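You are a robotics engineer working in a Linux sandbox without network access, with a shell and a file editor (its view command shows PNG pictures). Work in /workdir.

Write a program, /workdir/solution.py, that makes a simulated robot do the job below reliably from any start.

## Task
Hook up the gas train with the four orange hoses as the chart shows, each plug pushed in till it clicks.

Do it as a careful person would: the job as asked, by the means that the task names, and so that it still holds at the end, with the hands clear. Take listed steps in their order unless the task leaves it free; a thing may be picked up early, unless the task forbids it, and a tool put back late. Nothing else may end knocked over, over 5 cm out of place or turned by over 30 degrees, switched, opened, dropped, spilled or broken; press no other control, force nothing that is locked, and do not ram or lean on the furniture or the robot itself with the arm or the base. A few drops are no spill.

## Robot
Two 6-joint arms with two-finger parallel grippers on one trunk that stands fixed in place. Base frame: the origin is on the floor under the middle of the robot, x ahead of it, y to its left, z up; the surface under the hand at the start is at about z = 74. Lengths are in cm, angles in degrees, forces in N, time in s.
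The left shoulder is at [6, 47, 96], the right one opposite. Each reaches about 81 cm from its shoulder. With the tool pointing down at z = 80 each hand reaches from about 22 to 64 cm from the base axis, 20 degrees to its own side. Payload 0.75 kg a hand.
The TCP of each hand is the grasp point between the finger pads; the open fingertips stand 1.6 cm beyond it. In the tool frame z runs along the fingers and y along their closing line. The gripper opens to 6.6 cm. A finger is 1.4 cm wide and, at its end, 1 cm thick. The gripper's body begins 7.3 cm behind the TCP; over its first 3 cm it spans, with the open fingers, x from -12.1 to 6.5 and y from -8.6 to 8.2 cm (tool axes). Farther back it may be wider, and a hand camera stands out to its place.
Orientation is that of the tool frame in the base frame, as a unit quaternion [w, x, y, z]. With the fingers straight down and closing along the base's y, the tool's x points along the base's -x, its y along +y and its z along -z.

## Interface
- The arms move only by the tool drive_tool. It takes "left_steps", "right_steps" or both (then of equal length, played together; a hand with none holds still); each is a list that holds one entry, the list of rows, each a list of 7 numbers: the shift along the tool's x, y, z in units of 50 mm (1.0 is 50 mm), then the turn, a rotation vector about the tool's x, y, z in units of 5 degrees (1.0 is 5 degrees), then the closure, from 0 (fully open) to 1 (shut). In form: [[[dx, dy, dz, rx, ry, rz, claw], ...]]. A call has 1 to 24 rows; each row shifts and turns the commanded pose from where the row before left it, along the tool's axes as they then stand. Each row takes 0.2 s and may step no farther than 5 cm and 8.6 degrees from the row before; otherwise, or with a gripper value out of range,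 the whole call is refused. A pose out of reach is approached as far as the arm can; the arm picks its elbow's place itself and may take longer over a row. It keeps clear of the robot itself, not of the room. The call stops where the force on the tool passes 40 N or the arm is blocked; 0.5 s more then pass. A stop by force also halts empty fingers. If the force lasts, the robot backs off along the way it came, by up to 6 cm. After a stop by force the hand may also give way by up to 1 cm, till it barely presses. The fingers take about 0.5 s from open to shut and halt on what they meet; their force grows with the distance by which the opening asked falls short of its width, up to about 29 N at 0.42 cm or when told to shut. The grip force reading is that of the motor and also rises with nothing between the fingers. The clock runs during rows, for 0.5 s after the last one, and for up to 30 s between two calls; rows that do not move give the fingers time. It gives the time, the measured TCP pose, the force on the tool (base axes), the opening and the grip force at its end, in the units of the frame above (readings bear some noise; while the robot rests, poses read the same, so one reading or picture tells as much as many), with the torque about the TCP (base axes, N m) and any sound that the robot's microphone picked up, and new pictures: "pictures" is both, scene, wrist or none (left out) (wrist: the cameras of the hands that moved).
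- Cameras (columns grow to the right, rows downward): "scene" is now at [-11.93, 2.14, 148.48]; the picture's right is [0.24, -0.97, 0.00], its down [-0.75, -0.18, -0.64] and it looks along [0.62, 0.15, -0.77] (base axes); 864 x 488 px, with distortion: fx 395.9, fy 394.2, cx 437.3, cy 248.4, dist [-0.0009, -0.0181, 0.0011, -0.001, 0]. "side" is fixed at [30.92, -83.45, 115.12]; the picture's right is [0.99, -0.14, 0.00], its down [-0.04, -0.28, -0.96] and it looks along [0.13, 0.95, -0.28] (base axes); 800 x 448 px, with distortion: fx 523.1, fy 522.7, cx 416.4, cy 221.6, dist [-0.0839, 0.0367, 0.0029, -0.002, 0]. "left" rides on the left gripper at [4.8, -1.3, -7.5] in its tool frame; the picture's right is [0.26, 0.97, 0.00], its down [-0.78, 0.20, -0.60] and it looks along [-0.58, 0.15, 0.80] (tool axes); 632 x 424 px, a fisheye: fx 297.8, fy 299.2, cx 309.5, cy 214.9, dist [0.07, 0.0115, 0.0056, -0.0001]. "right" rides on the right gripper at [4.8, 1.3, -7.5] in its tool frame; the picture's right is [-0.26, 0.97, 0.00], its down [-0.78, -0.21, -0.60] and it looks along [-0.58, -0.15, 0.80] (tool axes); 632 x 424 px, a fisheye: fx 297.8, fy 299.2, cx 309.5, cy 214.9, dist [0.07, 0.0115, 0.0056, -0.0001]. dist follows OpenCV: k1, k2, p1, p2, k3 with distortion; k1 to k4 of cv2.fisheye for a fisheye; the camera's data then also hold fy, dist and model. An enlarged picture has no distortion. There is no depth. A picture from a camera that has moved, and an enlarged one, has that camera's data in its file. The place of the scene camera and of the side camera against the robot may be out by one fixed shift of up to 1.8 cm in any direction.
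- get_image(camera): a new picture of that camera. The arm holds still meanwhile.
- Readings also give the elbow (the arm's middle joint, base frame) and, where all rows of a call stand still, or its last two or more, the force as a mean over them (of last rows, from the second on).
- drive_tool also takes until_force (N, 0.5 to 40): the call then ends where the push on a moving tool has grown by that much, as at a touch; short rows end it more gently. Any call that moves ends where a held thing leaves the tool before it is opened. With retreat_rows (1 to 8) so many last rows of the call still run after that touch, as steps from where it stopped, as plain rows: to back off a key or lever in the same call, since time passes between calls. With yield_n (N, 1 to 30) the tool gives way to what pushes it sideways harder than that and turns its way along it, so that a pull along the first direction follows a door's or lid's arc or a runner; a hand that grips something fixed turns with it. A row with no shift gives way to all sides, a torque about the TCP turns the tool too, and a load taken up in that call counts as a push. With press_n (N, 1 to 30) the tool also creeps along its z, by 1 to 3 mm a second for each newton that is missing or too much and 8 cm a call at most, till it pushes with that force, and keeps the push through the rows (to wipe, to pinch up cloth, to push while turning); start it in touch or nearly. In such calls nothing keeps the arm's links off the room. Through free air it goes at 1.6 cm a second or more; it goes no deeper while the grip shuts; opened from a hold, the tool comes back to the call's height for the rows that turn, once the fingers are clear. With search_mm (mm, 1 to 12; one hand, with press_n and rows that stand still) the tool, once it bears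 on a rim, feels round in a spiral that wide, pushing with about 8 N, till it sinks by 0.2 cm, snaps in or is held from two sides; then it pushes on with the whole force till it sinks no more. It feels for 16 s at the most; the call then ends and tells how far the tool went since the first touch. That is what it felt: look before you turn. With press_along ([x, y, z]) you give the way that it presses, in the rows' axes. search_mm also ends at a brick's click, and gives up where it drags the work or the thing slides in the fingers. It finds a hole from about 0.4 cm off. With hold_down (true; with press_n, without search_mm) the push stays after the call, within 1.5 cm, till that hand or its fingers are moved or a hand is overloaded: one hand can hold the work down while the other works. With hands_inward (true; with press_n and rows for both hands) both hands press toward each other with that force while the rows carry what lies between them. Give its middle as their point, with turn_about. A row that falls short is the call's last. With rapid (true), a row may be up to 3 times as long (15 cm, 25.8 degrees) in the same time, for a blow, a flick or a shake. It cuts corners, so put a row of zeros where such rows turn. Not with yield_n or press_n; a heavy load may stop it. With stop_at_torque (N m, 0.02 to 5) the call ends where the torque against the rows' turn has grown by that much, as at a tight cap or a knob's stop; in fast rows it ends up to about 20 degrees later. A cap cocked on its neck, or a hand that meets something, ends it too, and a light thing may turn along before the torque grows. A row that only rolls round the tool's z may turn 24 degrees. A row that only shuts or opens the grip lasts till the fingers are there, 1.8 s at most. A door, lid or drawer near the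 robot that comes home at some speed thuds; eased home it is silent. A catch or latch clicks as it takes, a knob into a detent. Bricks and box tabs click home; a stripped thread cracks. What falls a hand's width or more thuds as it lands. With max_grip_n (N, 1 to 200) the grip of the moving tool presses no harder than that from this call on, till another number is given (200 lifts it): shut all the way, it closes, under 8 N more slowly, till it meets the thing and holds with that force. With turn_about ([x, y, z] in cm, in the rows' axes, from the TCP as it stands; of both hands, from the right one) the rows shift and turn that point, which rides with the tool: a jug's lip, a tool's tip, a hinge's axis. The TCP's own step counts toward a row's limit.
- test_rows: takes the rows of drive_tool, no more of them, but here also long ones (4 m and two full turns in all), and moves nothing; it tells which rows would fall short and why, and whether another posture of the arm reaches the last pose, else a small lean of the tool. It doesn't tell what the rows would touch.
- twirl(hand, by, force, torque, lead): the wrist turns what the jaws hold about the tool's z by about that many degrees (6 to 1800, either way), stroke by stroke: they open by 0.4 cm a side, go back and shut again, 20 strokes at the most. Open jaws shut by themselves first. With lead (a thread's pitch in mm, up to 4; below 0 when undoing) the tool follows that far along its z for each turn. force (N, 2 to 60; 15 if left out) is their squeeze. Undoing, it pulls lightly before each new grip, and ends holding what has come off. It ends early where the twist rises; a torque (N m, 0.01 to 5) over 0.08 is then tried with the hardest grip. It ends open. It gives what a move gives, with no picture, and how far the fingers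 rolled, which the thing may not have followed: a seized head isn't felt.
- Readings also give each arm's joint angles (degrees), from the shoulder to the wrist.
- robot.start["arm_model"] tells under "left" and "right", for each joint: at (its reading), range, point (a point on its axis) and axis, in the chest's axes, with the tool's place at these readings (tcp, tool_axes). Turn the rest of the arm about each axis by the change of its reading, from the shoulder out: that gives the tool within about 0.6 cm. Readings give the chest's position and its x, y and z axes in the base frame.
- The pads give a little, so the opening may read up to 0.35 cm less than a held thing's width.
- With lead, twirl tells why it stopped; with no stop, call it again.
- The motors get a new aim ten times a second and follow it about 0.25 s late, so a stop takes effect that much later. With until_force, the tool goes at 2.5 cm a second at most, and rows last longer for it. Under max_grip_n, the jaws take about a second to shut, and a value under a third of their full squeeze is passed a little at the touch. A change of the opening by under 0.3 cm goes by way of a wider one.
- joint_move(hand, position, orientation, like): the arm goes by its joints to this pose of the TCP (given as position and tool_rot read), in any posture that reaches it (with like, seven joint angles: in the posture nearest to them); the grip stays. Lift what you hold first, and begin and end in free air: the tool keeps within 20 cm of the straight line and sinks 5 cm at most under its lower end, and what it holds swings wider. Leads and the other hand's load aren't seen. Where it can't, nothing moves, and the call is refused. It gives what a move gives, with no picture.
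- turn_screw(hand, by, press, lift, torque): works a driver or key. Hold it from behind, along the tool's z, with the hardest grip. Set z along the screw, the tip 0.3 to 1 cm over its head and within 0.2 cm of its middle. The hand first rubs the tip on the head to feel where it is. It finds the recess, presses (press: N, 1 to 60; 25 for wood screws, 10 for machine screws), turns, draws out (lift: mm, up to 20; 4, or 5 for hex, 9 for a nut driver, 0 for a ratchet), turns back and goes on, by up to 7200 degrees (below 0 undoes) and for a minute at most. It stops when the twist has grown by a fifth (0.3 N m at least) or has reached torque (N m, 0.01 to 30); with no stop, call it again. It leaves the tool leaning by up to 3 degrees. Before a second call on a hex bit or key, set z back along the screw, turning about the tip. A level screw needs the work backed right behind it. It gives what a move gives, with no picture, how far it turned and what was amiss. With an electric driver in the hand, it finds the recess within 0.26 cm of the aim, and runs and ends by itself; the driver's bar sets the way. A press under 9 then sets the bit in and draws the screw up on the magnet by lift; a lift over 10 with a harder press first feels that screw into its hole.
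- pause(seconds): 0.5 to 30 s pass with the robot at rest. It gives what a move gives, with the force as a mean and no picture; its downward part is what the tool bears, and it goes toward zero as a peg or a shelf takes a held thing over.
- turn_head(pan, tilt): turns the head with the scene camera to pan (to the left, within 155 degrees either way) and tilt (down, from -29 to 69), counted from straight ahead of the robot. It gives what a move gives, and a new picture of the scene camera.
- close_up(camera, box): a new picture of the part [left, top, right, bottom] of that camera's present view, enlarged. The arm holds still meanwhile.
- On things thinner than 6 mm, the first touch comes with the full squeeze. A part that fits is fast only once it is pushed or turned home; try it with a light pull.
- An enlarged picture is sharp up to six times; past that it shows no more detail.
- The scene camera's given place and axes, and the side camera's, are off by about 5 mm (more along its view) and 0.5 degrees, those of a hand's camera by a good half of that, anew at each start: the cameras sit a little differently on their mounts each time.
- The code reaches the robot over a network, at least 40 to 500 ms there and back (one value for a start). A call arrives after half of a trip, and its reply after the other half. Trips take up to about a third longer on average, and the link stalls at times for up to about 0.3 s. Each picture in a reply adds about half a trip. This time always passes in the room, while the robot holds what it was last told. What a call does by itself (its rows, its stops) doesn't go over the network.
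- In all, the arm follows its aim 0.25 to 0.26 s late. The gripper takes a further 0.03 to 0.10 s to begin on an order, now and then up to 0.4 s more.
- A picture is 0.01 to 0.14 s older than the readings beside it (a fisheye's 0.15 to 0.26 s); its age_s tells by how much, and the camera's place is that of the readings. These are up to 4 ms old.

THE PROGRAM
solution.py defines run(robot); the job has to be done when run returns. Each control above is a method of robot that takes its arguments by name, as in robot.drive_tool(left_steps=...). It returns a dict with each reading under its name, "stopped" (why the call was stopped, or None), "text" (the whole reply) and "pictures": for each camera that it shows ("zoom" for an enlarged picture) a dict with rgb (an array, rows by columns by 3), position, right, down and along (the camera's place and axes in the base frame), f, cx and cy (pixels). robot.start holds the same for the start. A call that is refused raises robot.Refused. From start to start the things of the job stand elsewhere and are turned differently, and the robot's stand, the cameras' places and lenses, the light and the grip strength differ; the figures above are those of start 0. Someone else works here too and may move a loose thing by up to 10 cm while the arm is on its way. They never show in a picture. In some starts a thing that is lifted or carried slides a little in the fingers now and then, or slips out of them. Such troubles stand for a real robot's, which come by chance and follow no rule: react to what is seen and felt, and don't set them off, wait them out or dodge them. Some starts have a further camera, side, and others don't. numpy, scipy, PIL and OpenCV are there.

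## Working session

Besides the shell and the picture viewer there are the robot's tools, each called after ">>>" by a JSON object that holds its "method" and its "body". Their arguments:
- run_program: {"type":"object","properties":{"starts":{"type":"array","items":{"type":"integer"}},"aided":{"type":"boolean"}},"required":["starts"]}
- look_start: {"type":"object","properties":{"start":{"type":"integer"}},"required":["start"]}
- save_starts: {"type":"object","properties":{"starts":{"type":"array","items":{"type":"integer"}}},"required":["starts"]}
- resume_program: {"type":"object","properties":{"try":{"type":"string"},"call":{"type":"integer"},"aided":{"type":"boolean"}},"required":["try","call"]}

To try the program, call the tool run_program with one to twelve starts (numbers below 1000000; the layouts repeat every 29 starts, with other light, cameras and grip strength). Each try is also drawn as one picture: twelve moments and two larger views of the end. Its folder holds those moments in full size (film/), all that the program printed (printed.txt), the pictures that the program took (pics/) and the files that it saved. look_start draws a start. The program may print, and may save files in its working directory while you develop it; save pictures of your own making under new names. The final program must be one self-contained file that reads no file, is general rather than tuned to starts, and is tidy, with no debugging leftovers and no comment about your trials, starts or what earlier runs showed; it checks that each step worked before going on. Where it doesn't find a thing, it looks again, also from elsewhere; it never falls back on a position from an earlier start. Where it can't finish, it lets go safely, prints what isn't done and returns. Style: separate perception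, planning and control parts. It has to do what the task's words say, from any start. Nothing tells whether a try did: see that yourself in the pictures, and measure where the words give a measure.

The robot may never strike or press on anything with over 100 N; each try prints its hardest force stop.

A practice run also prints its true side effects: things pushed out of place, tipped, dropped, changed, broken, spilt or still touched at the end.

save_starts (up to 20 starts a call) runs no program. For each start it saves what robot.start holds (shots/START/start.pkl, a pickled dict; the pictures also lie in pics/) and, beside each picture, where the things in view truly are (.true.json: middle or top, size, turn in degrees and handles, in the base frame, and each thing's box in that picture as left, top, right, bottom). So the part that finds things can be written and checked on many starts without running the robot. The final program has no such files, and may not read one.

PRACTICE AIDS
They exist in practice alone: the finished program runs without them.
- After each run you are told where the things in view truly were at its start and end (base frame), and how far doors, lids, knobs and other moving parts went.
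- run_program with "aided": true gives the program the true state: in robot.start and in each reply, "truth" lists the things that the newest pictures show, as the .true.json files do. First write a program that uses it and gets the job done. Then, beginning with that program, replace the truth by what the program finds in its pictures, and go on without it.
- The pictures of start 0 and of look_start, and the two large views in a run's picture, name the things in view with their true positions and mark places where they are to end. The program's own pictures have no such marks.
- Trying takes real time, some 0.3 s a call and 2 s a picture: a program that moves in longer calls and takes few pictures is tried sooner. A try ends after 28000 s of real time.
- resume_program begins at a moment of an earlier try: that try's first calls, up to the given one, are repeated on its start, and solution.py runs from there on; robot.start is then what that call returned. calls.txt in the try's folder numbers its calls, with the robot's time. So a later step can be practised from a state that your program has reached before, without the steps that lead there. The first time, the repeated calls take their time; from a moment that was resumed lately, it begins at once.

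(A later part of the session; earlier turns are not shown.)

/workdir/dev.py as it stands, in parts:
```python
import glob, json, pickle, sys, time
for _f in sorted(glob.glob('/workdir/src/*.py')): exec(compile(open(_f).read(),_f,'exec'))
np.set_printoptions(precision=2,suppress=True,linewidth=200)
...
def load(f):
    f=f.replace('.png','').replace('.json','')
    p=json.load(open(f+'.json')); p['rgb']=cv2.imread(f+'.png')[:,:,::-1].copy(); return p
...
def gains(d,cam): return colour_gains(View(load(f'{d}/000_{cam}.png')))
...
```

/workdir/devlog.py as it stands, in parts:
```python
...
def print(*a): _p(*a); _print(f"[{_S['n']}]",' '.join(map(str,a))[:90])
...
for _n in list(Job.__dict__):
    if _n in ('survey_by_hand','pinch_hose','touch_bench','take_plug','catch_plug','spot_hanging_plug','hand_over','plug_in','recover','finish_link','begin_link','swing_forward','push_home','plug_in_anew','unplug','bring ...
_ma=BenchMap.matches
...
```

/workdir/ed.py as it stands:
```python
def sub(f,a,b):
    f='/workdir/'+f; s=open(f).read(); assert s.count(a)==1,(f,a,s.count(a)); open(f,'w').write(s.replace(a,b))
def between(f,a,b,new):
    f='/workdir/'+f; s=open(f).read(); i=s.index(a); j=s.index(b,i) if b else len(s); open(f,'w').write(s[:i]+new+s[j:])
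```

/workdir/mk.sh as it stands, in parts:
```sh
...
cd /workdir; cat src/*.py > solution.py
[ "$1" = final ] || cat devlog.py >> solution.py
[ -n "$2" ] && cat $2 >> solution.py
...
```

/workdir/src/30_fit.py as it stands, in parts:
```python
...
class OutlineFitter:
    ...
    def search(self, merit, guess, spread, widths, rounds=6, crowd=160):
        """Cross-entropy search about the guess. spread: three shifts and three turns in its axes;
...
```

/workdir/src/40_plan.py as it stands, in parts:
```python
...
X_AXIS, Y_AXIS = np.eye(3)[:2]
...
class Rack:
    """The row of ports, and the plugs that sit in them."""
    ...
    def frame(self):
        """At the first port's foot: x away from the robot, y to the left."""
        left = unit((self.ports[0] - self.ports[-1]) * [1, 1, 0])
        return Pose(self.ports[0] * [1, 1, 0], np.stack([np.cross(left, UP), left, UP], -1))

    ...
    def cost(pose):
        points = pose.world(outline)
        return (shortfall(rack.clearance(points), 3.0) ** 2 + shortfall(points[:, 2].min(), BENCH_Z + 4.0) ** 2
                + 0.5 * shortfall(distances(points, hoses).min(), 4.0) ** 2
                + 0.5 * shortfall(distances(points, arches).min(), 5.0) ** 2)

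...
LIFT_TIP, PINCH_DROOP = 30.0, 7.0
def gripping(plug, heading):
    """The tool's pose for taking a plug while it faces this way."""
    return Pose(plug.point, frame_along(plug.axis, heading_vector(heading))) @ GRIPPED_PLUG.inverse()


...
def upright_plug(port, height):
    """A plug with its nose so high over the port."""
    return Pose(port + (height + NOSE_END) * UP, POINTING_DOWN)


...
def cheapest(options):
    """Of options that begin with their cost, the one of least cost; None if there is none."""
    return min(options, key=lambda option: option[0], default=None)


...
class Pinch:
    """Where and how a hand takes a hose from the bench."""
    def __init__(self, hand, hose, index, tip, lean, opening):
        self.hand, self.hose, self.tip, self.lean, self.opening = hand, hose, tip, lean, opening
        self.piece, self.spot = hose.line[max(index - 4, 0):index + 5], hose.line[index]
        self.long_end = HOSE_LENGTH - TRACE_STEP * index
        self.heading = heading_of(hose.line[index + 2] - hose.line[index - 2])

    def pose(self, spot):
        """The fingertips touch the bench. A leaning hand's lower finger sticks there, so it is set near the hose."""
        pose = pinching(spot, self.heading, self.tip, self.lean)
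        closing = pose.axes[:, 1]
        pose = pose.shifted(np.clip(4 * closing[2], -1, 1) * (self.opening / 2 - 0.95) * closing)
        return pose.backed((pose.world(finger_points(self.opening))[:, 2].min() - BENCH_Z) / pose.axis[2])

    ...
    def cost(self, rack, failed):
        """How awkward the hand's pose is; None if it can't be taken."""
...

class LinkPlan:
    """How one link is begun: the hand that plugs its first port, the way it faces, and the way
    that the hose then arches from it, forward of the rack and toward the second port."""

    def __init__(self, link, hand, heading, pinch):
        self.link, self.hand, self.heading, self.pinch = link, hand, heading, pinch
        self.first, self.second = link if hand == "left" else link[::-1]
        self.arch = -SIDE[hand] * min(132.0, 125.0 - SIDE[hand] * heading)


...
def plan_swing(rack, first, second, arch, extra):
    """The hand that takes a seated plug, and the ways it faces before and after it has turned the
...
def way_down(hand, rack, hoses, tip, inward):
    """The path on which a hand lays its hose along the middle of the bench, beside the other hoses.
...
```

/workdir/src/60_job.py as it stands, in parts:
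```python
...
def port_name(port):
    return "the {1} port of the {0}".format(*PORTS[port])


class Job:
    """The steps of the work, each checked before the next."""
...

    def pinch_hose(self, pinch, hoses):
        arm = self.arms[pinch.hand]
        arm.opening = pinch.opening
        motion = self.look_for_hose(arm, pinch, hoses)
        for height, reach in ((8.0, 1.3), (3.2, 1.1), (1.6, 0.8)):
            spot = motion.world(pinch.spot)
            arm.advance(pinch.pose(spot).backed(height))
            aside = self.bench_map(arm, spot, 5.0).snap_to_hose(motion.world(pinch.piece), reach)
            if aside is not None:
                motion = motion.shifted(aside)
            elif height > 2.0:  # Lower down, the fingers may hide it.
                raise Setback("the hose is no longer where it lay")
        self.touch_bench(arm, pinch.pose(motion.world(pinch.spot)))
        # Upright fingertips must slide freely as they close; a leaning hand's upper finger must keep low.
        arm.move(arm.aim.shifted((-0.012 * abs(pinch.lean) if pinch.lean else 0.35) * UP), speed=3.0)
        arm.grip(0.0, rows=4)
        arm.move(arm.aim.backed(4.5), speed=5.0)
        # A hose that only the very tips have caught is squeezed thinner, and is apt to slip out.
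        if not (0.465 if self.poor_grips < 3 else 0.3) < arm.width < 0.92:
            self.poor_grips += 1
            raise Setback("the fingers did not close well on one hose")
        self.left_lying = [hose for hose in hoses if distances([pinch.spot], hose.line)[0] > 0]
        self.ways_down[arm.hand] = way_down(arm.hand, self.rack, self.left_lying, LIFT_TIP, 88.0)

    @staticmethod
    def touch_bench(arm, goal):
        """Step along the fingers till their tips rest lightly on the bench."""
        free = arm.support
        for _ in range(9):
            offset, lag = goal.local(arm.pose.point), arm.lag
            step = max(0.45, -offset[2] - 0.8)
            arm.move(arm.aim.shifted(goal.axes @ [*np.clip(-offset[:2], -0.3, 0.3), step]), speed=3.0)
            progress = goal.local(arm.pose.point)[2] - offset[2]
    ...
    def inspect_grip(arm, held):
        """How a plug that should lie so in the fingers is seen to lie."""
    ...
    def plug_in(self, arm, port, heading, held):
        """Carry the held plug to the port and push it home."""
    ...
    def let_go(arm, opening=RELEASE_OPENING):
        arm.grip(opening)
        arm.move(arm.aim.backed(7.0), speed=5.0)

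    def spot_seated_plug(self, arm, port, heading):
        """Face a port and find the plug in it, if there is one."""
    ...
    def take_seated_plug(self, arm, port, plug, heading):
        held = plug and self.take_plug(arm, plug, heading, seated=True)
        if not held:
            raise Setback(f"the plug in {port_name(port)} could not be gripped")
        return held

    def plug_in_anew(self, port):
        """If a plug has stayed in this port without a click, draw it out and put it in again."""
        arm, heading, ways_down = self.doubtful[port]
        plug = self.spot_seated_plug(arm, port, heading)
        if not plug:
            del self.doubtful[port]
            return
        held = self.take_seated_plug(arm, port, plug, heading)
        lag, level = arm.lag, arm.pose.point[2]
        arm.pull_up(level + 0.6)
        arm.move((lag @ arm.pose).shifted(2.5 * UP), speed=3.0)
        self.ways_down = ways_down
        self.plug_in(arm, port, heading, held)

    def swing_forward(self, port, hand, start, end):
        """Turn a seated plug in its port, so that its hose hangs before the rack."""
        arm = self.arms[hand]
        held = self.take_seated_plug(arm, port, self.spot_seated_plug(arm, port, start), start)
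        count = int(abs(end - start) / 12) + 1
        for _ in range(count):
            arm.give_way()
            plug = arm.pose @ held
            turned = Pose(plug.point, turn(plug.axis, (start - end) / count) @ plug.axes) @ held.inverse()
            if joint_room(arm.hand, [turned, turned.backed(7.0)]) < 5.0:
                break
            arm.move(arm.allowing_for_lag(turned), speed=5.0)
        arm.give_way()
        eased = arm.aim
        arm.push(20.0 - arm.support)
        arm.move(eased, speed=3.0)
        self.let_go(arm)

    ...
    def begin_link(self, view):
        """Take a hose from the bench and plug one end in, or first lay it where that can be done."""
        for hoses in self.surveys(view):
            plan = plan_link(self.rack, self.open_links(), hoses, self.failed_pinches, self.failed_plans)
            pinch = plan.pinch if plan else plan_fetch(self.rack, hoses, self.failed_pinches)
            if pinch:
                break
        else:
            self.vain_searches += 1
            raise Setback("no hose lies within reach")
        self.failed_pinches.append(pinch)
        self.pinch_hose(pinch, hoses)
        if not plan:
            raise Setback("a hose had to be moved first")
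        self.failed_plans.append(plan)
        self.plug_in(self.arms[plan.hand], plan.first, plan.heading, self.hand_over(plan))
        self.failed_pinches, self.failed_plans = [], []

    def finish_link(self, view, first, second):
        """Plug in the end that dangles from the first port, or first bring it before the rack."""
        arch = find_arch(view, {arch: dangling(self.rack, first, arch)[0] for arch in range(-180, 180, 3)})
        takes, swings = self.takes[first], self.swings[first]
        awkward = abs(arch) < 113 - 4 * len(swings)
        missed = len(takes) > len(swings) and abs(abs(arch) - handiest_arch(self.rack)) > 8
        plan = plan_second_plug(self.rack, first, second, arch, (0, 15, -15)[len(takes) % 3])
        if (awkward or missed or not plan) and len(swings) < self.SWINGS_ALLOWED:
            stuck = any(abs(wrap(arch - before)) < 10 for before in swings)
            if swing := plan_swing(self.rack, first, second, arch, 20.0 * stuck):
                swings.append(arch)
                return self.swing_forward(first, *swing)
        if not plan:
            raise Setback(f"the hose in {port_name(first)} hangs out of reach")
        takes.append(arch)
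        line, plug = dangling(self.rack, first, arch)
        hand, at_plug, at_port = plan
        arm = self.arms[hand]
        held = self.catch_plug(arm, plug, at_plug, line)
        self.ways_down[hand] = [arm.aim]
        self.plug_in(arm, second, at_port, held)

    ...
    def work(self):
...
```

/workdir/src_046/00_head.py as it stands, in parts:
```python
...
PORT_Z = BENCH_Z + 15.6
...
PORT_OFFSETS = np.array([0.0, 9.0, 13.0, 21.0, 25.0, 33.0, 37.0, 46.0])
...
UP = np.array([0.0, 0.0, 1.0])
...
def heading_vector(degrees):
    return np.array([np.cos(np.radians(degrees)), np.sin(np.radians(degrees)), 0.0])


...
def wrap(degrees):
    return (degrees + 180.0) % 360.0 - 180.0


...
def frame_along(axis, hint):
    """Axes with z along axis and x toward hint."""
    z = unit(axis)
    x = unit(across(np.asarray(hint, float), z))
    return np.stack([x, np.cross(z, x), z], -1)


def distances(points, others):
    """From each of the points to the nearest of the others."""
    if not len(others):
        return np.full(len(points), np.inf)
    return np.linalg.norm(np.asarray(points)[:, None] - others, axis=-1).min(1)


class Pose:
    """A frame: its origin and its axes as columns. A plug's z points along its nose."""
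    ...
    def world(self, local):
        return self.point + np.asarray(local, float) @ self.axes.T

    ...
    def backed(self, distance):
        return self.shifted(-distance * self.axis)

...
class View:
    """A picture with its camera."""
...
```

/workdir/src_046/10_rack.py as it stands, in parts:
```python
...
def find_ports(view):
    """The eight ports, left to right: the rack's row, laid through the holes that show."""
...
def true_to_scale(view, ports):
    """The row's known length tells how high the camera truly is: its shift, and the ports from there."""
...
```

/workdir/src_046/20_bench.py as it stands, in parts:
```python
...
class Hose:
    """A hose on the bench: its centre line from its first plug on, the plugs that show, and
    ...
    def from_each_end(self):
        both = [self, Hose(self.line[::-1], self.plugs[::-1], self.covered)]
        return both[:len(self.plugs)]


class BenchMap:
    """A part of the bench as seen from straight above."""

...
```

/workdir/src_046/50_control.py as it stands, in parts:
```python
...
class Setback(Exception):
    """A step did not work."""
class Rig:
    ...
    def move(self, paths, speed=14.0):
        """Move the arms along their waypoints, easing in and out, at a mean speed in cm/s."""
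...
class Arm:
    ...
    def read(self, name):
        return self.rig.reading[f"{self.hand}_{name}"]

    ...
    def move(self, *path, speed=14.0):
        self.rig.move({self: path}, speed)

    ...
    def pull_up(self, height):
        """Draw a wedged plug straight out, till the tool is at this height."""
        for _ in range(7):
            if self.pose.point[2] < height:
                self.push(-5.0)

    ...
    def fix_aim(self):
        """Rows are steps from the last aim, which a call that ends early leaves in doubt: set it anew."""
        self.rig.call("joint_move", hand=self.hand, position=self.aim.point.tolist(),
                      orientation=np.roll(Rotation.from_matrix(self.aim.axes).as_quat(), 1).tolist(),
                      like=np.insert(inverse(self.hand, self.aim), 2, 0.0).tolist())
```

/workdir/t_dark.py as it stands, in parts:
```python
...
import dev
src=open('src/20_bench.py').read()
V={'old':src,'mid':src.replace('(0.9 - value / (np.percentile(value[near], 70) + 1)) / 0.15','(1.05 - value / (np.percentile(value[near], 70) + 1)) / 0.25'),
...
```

```bash
cd /workdir && cat > /tmp/e1.py <<'EOF'
import sys; sys.path.insert(0,'/workdir')
from ed import *
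sub('src/20_bench.py','''        return both[:len(self.plugs)]
''','''        return both[:len(self.plugs)]

    def shifted(self, shift):
        return Hose(self.line + shift, [plug.shifted(shift) for plug in self.plugs], self.covered)
''')
sub('src/40_plan.py','''        self.hand, self.hose, self.tip, self.lean, self.opening = hand, hose, tip, lean, opening
''','''        self.hand, self.hose, self.index, self.tip, self.lean, self.opening = hand, hose, index, tip, lean, opening
''')
sub('src/40_plan.py','''class LinkPlan:
''','''def plan_drag(rack, pinch, hoses):
    """Fingers that lean far hold a hose by their very tips, too poorly to lift it high. For such a
    pinch: an upright one beside it, clear of the other hoses, to which that end can be drawn."""
    if abs(pinch.lean) < 20:
        return None
    options, lying = [], [point for hose in hoses for point in hose.line]
    for shift, side, tip in itertools.product(range(4, 12), (-1, 1), (0, 15)):
        upright = Pinch(pinch.hand, pinch.hose.shifted(side * shift * X_AXIS), pinch.index, tip, 0, 2.8)
        if (cost := upright.cost(rack, ())) is not None and distances(upright.piece, lying).min() > 2.5:
            options.append((cost + 0.03 * shift, upright))
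    best = cheapest(options)
    return best and best[1]


class LinkPlan:
''')
sub('src/60_job.py','''    def pinch_hose(self, pinch, hoses):
        arm = self.arms[pinch.hand]
''','''    def pinch_hose(self, pinch, hoses):
        """Pinch the hose and lift it a little; gives how far from the planned spot the hand found it."""
        arm = self.arms[pinch.hand]
''')
sub('src/60_job.py','''        self.ways_down[arm.hand] = way_down(arm.hand, self.rack, self.left_lying, LIFT_TIP, 88.0)

''','''        self.ways_down[arm.hand] = way_down(arm.hand, self.rack, self.left_lying, LIFT_TIP, 88.0)
        return motion.world(pinch.spot) - pinch.spot

    def drag_hose(self, arm, goal):
        """Draw the pinched end low over the bench, and set it down."""
        arm.move(goal.backed(3.5), goal.backed(1.5), speed=5.0)
        del self.ways_down[arm.hand]
        self.let_go(arm)

''')
sub('src/60_job.py','''        self.pinch_hose(pinch, hoses)
        if not plan:
''','''        offset = self.pinch_hose(pinch, hoses)
        if len(self.failed_pinches) <= 4 and (upright := plan_drag(self.rack, pinch, self.left_lying)):
            return self.drag_hose(self.arms[pinch.hand], upright.pose(upright.spot + offset))
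        if not plan:
''')
between('src/60_job.py','''    def plug_in_anew(self, port):''','''    def swing_forward(''','''    def draw_plug(self, arm, port, plug, heading):
        """Take a seated plug and draw it straight out; gives its pose in the tool's frame."""
        held = self.take_seated_plug(arm, port, plug, heading)
        lag, level = arm.lag, arm.pose.point[2]
        arm.pull_up(level + 0.6)
        arm.move((lag @ arm.pose).shifted(2.5 * UP), speed=3.0)
        if arm.pose.point[2] < level + 1.3 or arm.width < 1.1:
            raise Setback(f"the plug did not come out of {port_name(port)}")
        self.rack.plugged.discard(port)
        return held

    def plug_in_anew(self, port):
        """If a plug has stayed in this port without a click, draw it out and put it in again."""
        arm, heading, ways_down = self.doubtful[port]
        plug = self.spot_seated_plug(arm, port, heading)
        if not plug:
            del self.doubtful[port]
            return
        held = self.draw_plug(arm, port, plug, heading)
        self.ways_down = ways_down
        self.plug_in(arm, port, heading, held)

    def lift_forward(self, port, hand, start, end):
        """Free a hose that is caught behind the rack: draw its plug, lift it clear, turn it and plug it in again."""
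        arm = self.arms[hand]
        held = self.draw_plug(arm, port, self.spot_seated_plug(arm, port, start), start)
        self.ways_down[hand] = way_down(hand, self.rack, self.left_lying, 0.0, 62.0)
        high = upright_plug(self.rack.ports[port] + self.port_shifts[hand], 6.0)
        clear = high.shifted(-12.0 * X_AXIS)
        arm.move(gripping(high, start), gripping(clear, (start + end) / 2), gripping(clear, end), speed=5.0)
        self.plug_in(arm, port, end, self.inspect_grip(arm, held))

''')
sub('src/60_job.py','''            stuck = any(abs(wrap(arch - before)) < 10 for before in swings)
            if swing := plan_swing(self.rack, first, second, arch, 20.0 * stuck):
                swings.append(arch)
                return self.swing_forward(first, *swing)
''','''            in_vain = sum(abs(wrap(arch - before)) < 10 for before in swings)
            if swing := plan_swing(self.rack, first, second, arch, 20.0 * bool(in_vain)):
                swings.append(arch)
                caught = in_vain >= 2 and abs(arch) < 100
                return (self.lift_forward if caught else self.swing_forward)(first, *swing)
''')
sub('devlog.py',"'unplug','bring_within_reach'","'lift_forward','drag_hose','draw_plug'")
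EOF
python3 /tmp/e1.py && cat > x_resume.py <<'EOF'
# resume 047_start352 with its state
class _Fake:
    def __init__(s,robot):
        s._r=robot; s.Refused=robot.Refused
        st=dict(robot.pause(seconds=0.5)); pics={}
        for c in ('scene','left','right'): pics.update(robot.get_image(camera=c)['pictures'])
        st['pictures']=pics; s.start=st
    def __getattr__(s,n): return getattr(s._r,n)
def _run(robot):
    job=Job(_Fake(robot))
    job.scene_shift=np.array(_SHIFT); job.rack=Rack(np.array(_PORTS)); job.rack.plugged={0,1,3,4,5,6,7}
    job.port_shifts['left']=np.array([52.05,24.21,90.55])-job.rack.ports[0]; job.swings[0]=[-84,-87]
    for a in job.arms.values(): a.fix_aim()
    job.work()
EOF
cat > /tmp/t8.py <<'EOF'
import sys; sys.path.insert(0,'/workdir')
from dev import *
d='runs/047_start352/pics/'
v=View(load(sorted(glob.glob(d+'*_zoom.png'))[0]),gains(d,'scene'))
sh,P=true_to_scale(v,find_ports(v))
import re
x=float(re.search(r'PortFinder find \[\s*(\S+)',open('runs/047_start352/log.txt').read()).group(1)); dx=(x-P[4,0])*X_AXIS
open('x_resume.py','a').write(f"_SHIFT={(sh+dx).round(2).tolist()}; _PORTS={(P+dx).round(2).tolist()}\n")
print(sh+dx,P[0]+dx)
# drags
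for rx,spot,hand,hd,lean in((52.5,(44,2),'right',100,-26),(42.5,(22,8),'left',-95,20),(47.5,(40,-8),'left',-90,26),(47.5,(21,5),'left',-90,26),(52.5,(27,5),'left',-90,20),(52.5,(42,-11),'left',-90,20)):
    rack=Rack(np.array([[rx,26-o,PORT_Z] for o in PORT_OFFSETS])); h=heading_vector(hd)
    line=np.array([*spot,74.37])+np.outer(np.arange(55)*0.5-1.5,h)
    hose=Hose(line,[Pose(line[0]-2*h,frame_along(-h,UP))],0)
    u=plan_drag(rack,Pinch(hand,hose,3,0,lean,1.9),[]); print(rx,spot,u and (u.spot,u.tip,round(u.cost(rack,()),2)))
EOF
python3 /tmp/t8.py; ./mk.sh dev x_resume.py; awk 'length>120' src/*.py; sed -n 455,461p runs/047_start352/calls.txt
```

```text
[ 0.16  0.   -1.05] [51.44 26.53 89.6 ]
52.5 (44, 2) (array([33.  ,  2.  , 74.37]), 0, np.float64(0.22))
42.5 (22, 8) (array([29.  ,  8.  , 74.37]), 0, np.float64(0.02))
47.5 (40, -8) (array([30.  , -8.  , 74.37]), 15, np.float64(0.52))
47.5 (21, 5) (array([29.  ,  5.  , 74.37]), 0, np.float64(0.0))
52.5 (27, 5) (array([31.  ,  5.  , 74.37]), 0, np.float64(0.0))
52.5 (42, -11) (array([ 31.  , -11.  ,  74.37]), 15, np.float64(1.55))
455 1062.5 s drive_tool
456 1064.1 s drive_tool
457 1066.7 s drive_tool
458 1072.8 s drive_tool
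459 1074.2 s turn_head
460 1074.7 s close_up
461 1082.2 s drive_tool
```

>>> {"method": "resume_program", "body": {"try": "047_start352", "call": 460}}

```text
start 352: the program ran to its end; ended at 1734 s after 290 calls; force stops 0; side effects: none; picture: runs/048_start352/film.png
truly, at the start (base frame, cm): orange hose middle [44.4, 10.8, 74.4]; hose plug middle [44.8, 26.3, 74.7], turned 178.0 degrees; hose plug middle [44.0, -4.7, 74.7], turned 178.0 degrees; orange hose middle [40.2, -1.4, 74.4]; hose plug middle [40.9, 14.1, 74.7], turned 178.0 degrees; hose plug middle [39.4, -16.9, 74.7], turned 177.0 degrees; orange hose middle [39.3, 6.9, 74.7]; hose plug middle [38.2, 22.4, 74.7], turned -179.0 degrees; hose plug middle [41.9, -8.3, 74.8], turned -166.0 degrees; orange hose middle [32.2, -2.8, 74.4]; hose plug middle [32.3, 12.7, 74.7], turned 180.0 degrees; hose plug middle [32.4, -18.3, 74.7], turned -179.0 degrees
truly, at the end (base frame, cm): orange hose middle [52.5, -2.3, 99.0]; hose plug middle [52.5, 1.0, 90.8], turned -18.0 degrees; hose plug middle [52.5, -7.1, 90.8], turned 100.0 degrees; orange hose middle [52.3, 10.1, 98.3]; hose plug middle [52.6, 17.1, 90.9], turned -116.0 degrees; hose plug middle [52.4, 5.0, 90.8], turned 63.0 degrees; orange hose middle [52.9, -15.1, 99.1]; hose plug middle [52.5, -11.0, 90.8], turned -2.0 degrees; hose plug middle [52.6, -20.1, 91.3], turned 111.0 degrees; orange hose middle [52.4, 19.0, 98.6]; hose plug middle [52.5, 26.0, 90.8], turned -109.0 degrees; hose plug middle [52.5, 13.0, 90.8], turned 22.0 degrees; ampoule case middle [38.5, 47.0, 74.9], turned -10.0 degrees; brown mailer right inner wall middle [39.8, 56.3, 74.1], turned to 0.0 degrees (shut 90.0, open 0.0);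 brown mailer right wall top middle [39.8, 59.5, 74.1], turned to 0.0 degrees (shut 90.0, open 0.0); brown mailer right front ear middle [31.6, 63.6, 74.1], turned to -0.0 degrees (shut 90.0, open 0.0)
truly, parts that move: brown mailer right inner wall turns from 90 (shut) to 0 (open) degrees: 0 at the start, 0 to 0 on the way, 0 at the end; brown mailer right wall top turns from 90 (shut) to 0 (open) degrees: 0 at the start, 0 to 0 on the way, 0 at the end; brown mailer right front ear turns from 90 (shut) to 0 (open) degrees: -0 at the start, -0 to -0 on the way, -0 at the end; brown mailer right outer wall turns from 90 (shut) to 0 (open) degrees: -0 at the start, -0 to -0 on the way, -0 at the end
```

```bash
cd /workdir; ls -la --time-style=full-iso runs/048_start352/ | cut -c24-; grep -n "PLAN\|ARCH\|OPEN\|== \(swing\|lift\|draw\|drag\|plug_in\|begin\|finish\)\|Setback\|heard\|badly\|missed" runs/048_start352/log.txt | cut -c1-170 | head -50
```

```text
ent    4096 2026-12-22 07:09:22.644361356 +0000 .
ent    4096 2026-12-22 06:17:30.152254086 +0000 ..
ent   17032 1970-01-01 00:00:00.000000000 +0000 calls.txt
ent    4096 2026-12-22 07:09:22.492361351 +0000 film
ent 1412338 1970-01-01 00:00:00.000000000 +0000 film.png
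ent   35286 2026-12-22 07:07:59.060358475 +0000 log.txt
ent    4096 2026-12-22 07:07:58.424358453 +0000 pics
ent       0 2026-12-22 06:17:31.500000463 +0000 printed.txt
ent   60671 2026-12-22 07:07:05.664356635 +0000 rec.pkl
ent  106943 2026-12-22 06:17:30.161636843 +0000 solution.py
5:[  9  1075s] OPEN [0, 2, 3, 4, 5, 6]
6:[  9  1075s] == finish_link [1, 3]
7:[  9  1075s] ARCH -135
23:[ 20  1106s] == plug_in [3, 0]
50:[ 37  1144s]     l [51.99  3.46 92.52] F[ 4 -4 12] w1.41 q[ 57  43  71 -73  52  98] ['heard: snap']
56:[ 44  1159s] OPEN [0, 2, 4, 5, 6]
57:[ 44  1159s] == finish_link [7, 6]
58:[ 44  1159s] ARCH 141
74:[ 55  1188s] == plug_in [6, 0]
116:[ 81  1239s]     r [ 50.82 -10.66  91.75] F[ 8  6 11] w1.38 q[ 52  32  89 -70  45  98] ['heard: snap']
122:[ 88  1254s] OPEN [0, 2, 4, 5]
123:[ 88  1254s] == begin_link []
125:[ 88  1254s] PLAN (0, 2) left heading 5 arch -120.0 pinch [34.41 -3.11 74.37] long 25.5 hd 1 tip 0 lean 0 open 2.8 cpu 1.6
183:[123  1344s] == plug_in [0, 5]
210:[140  1381s]     l [52.02 24.26 92.14] F[5 0 9] w1.41 q[ 40  20 112 -90  39 116] ['heard: snap']
216:[147  1395s] OPEN [2, 4, 5]
217:[147  1395s] == finish_link [0, 2]
218:[147  1395s] ARCH -135
234:[158  1426s] == plug_in [2, 20]
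261:[175  1466s]     l [52.25 11.43 92.31] F[ 1  1 11] w1.41 q[ 55  41  74 -69  66 107] ['heard: snap']
267:[182  1481s] OPEN [4, 5]
268:[182  1481s] == begin_link []
270:[182  1481s] PLAN (4, 5) right heading -5 arch 120.0 pinch [43.67 20.97 74.37] long 22.5 hd -81 tip 0 lean 13 open 1.9 cpu 2.4
311:[215  1562s] == plug_in [5, -5]
352:[240  1613s]     r [51.37 -6.41 91.75] F[ 4  4 15] w1.39 q[ 57  46  63 -62  66  97] ['heard: snap']
358:[247  1628s] OPEN []
359:[247  1628s] == finish_link [5, 4]
360:[247  1628s] ARCH 132
374:[256  1654s] == plug_in [4, 15]
419:[283  1717s]     r [51.08  1.1  91.49] F[ 3  4 10] w1.58 q[ 57  43  70 -70  39  89] ['heard: snap']
425:[290  1734s] OPEN []
```

View /workdir/runs/048_start352/film.png

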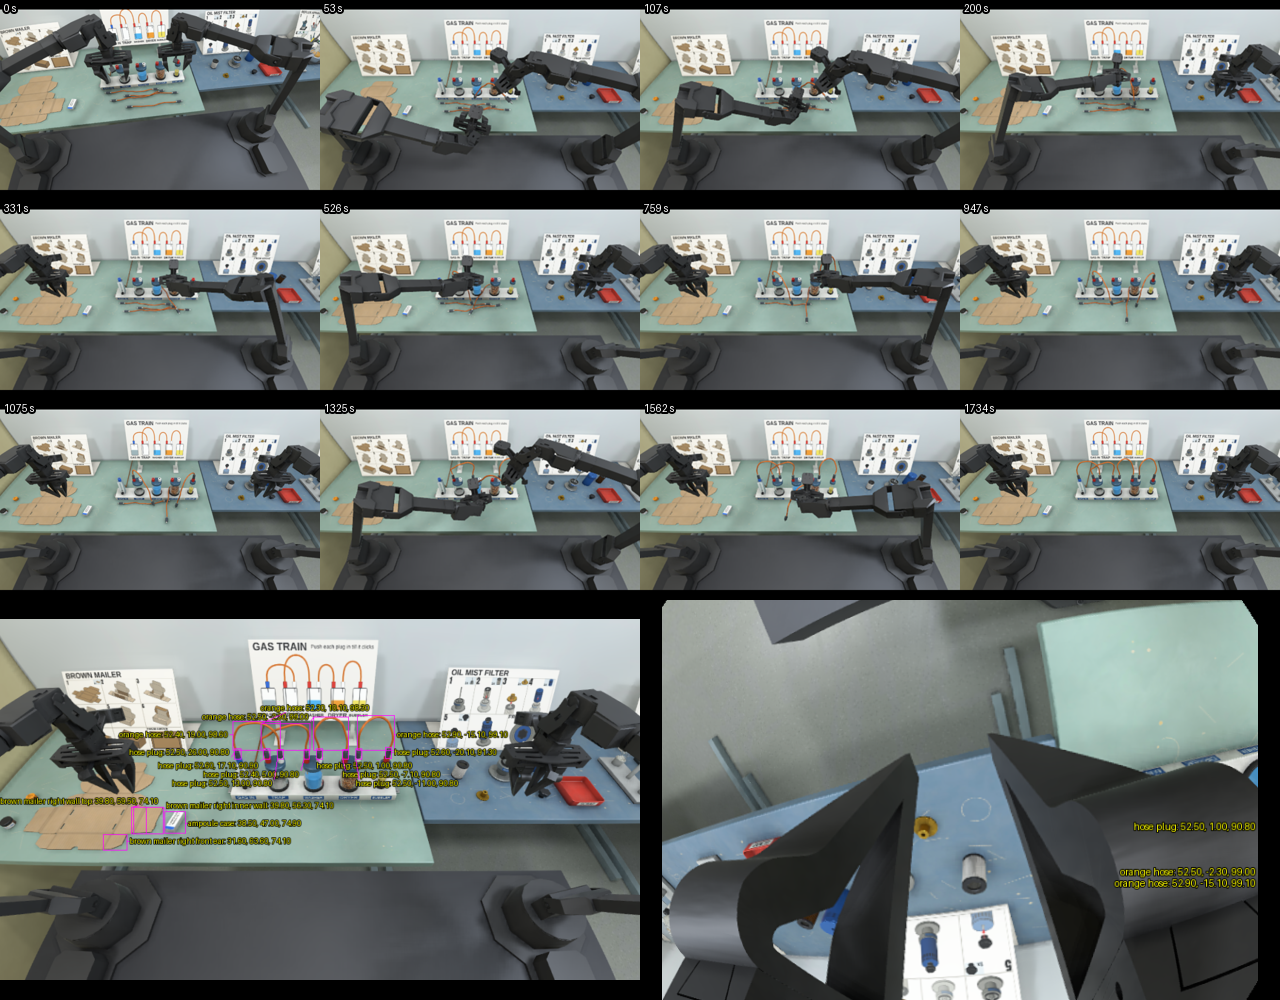

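```bash
cd /workdir && ls src && wc -l src/*.py && cat mk.sh
```

```text
00_head.py
10_rack.py
20_bench.py
30_fit.py
40_plan.py
50_control.py
60_job.py
   221 src/00_head.py
    73 src/10_rack.py
   189 src/20_bench.py
   351 src/30_fit.py
   480 src/40_plan.py
   208 src/50_control.py
   489 src/60_job.py
  2011 total
#!/bin/sh
cd /workdir; cat src/*.py > solution.py
[ "$1" = final ] || cat devlog.py >> solution.py
[ -n "$2" ] && cat $2 >> solution.py
python3 -c "import ast;ast.parse(open('/workdir/solution.py').read())"
```

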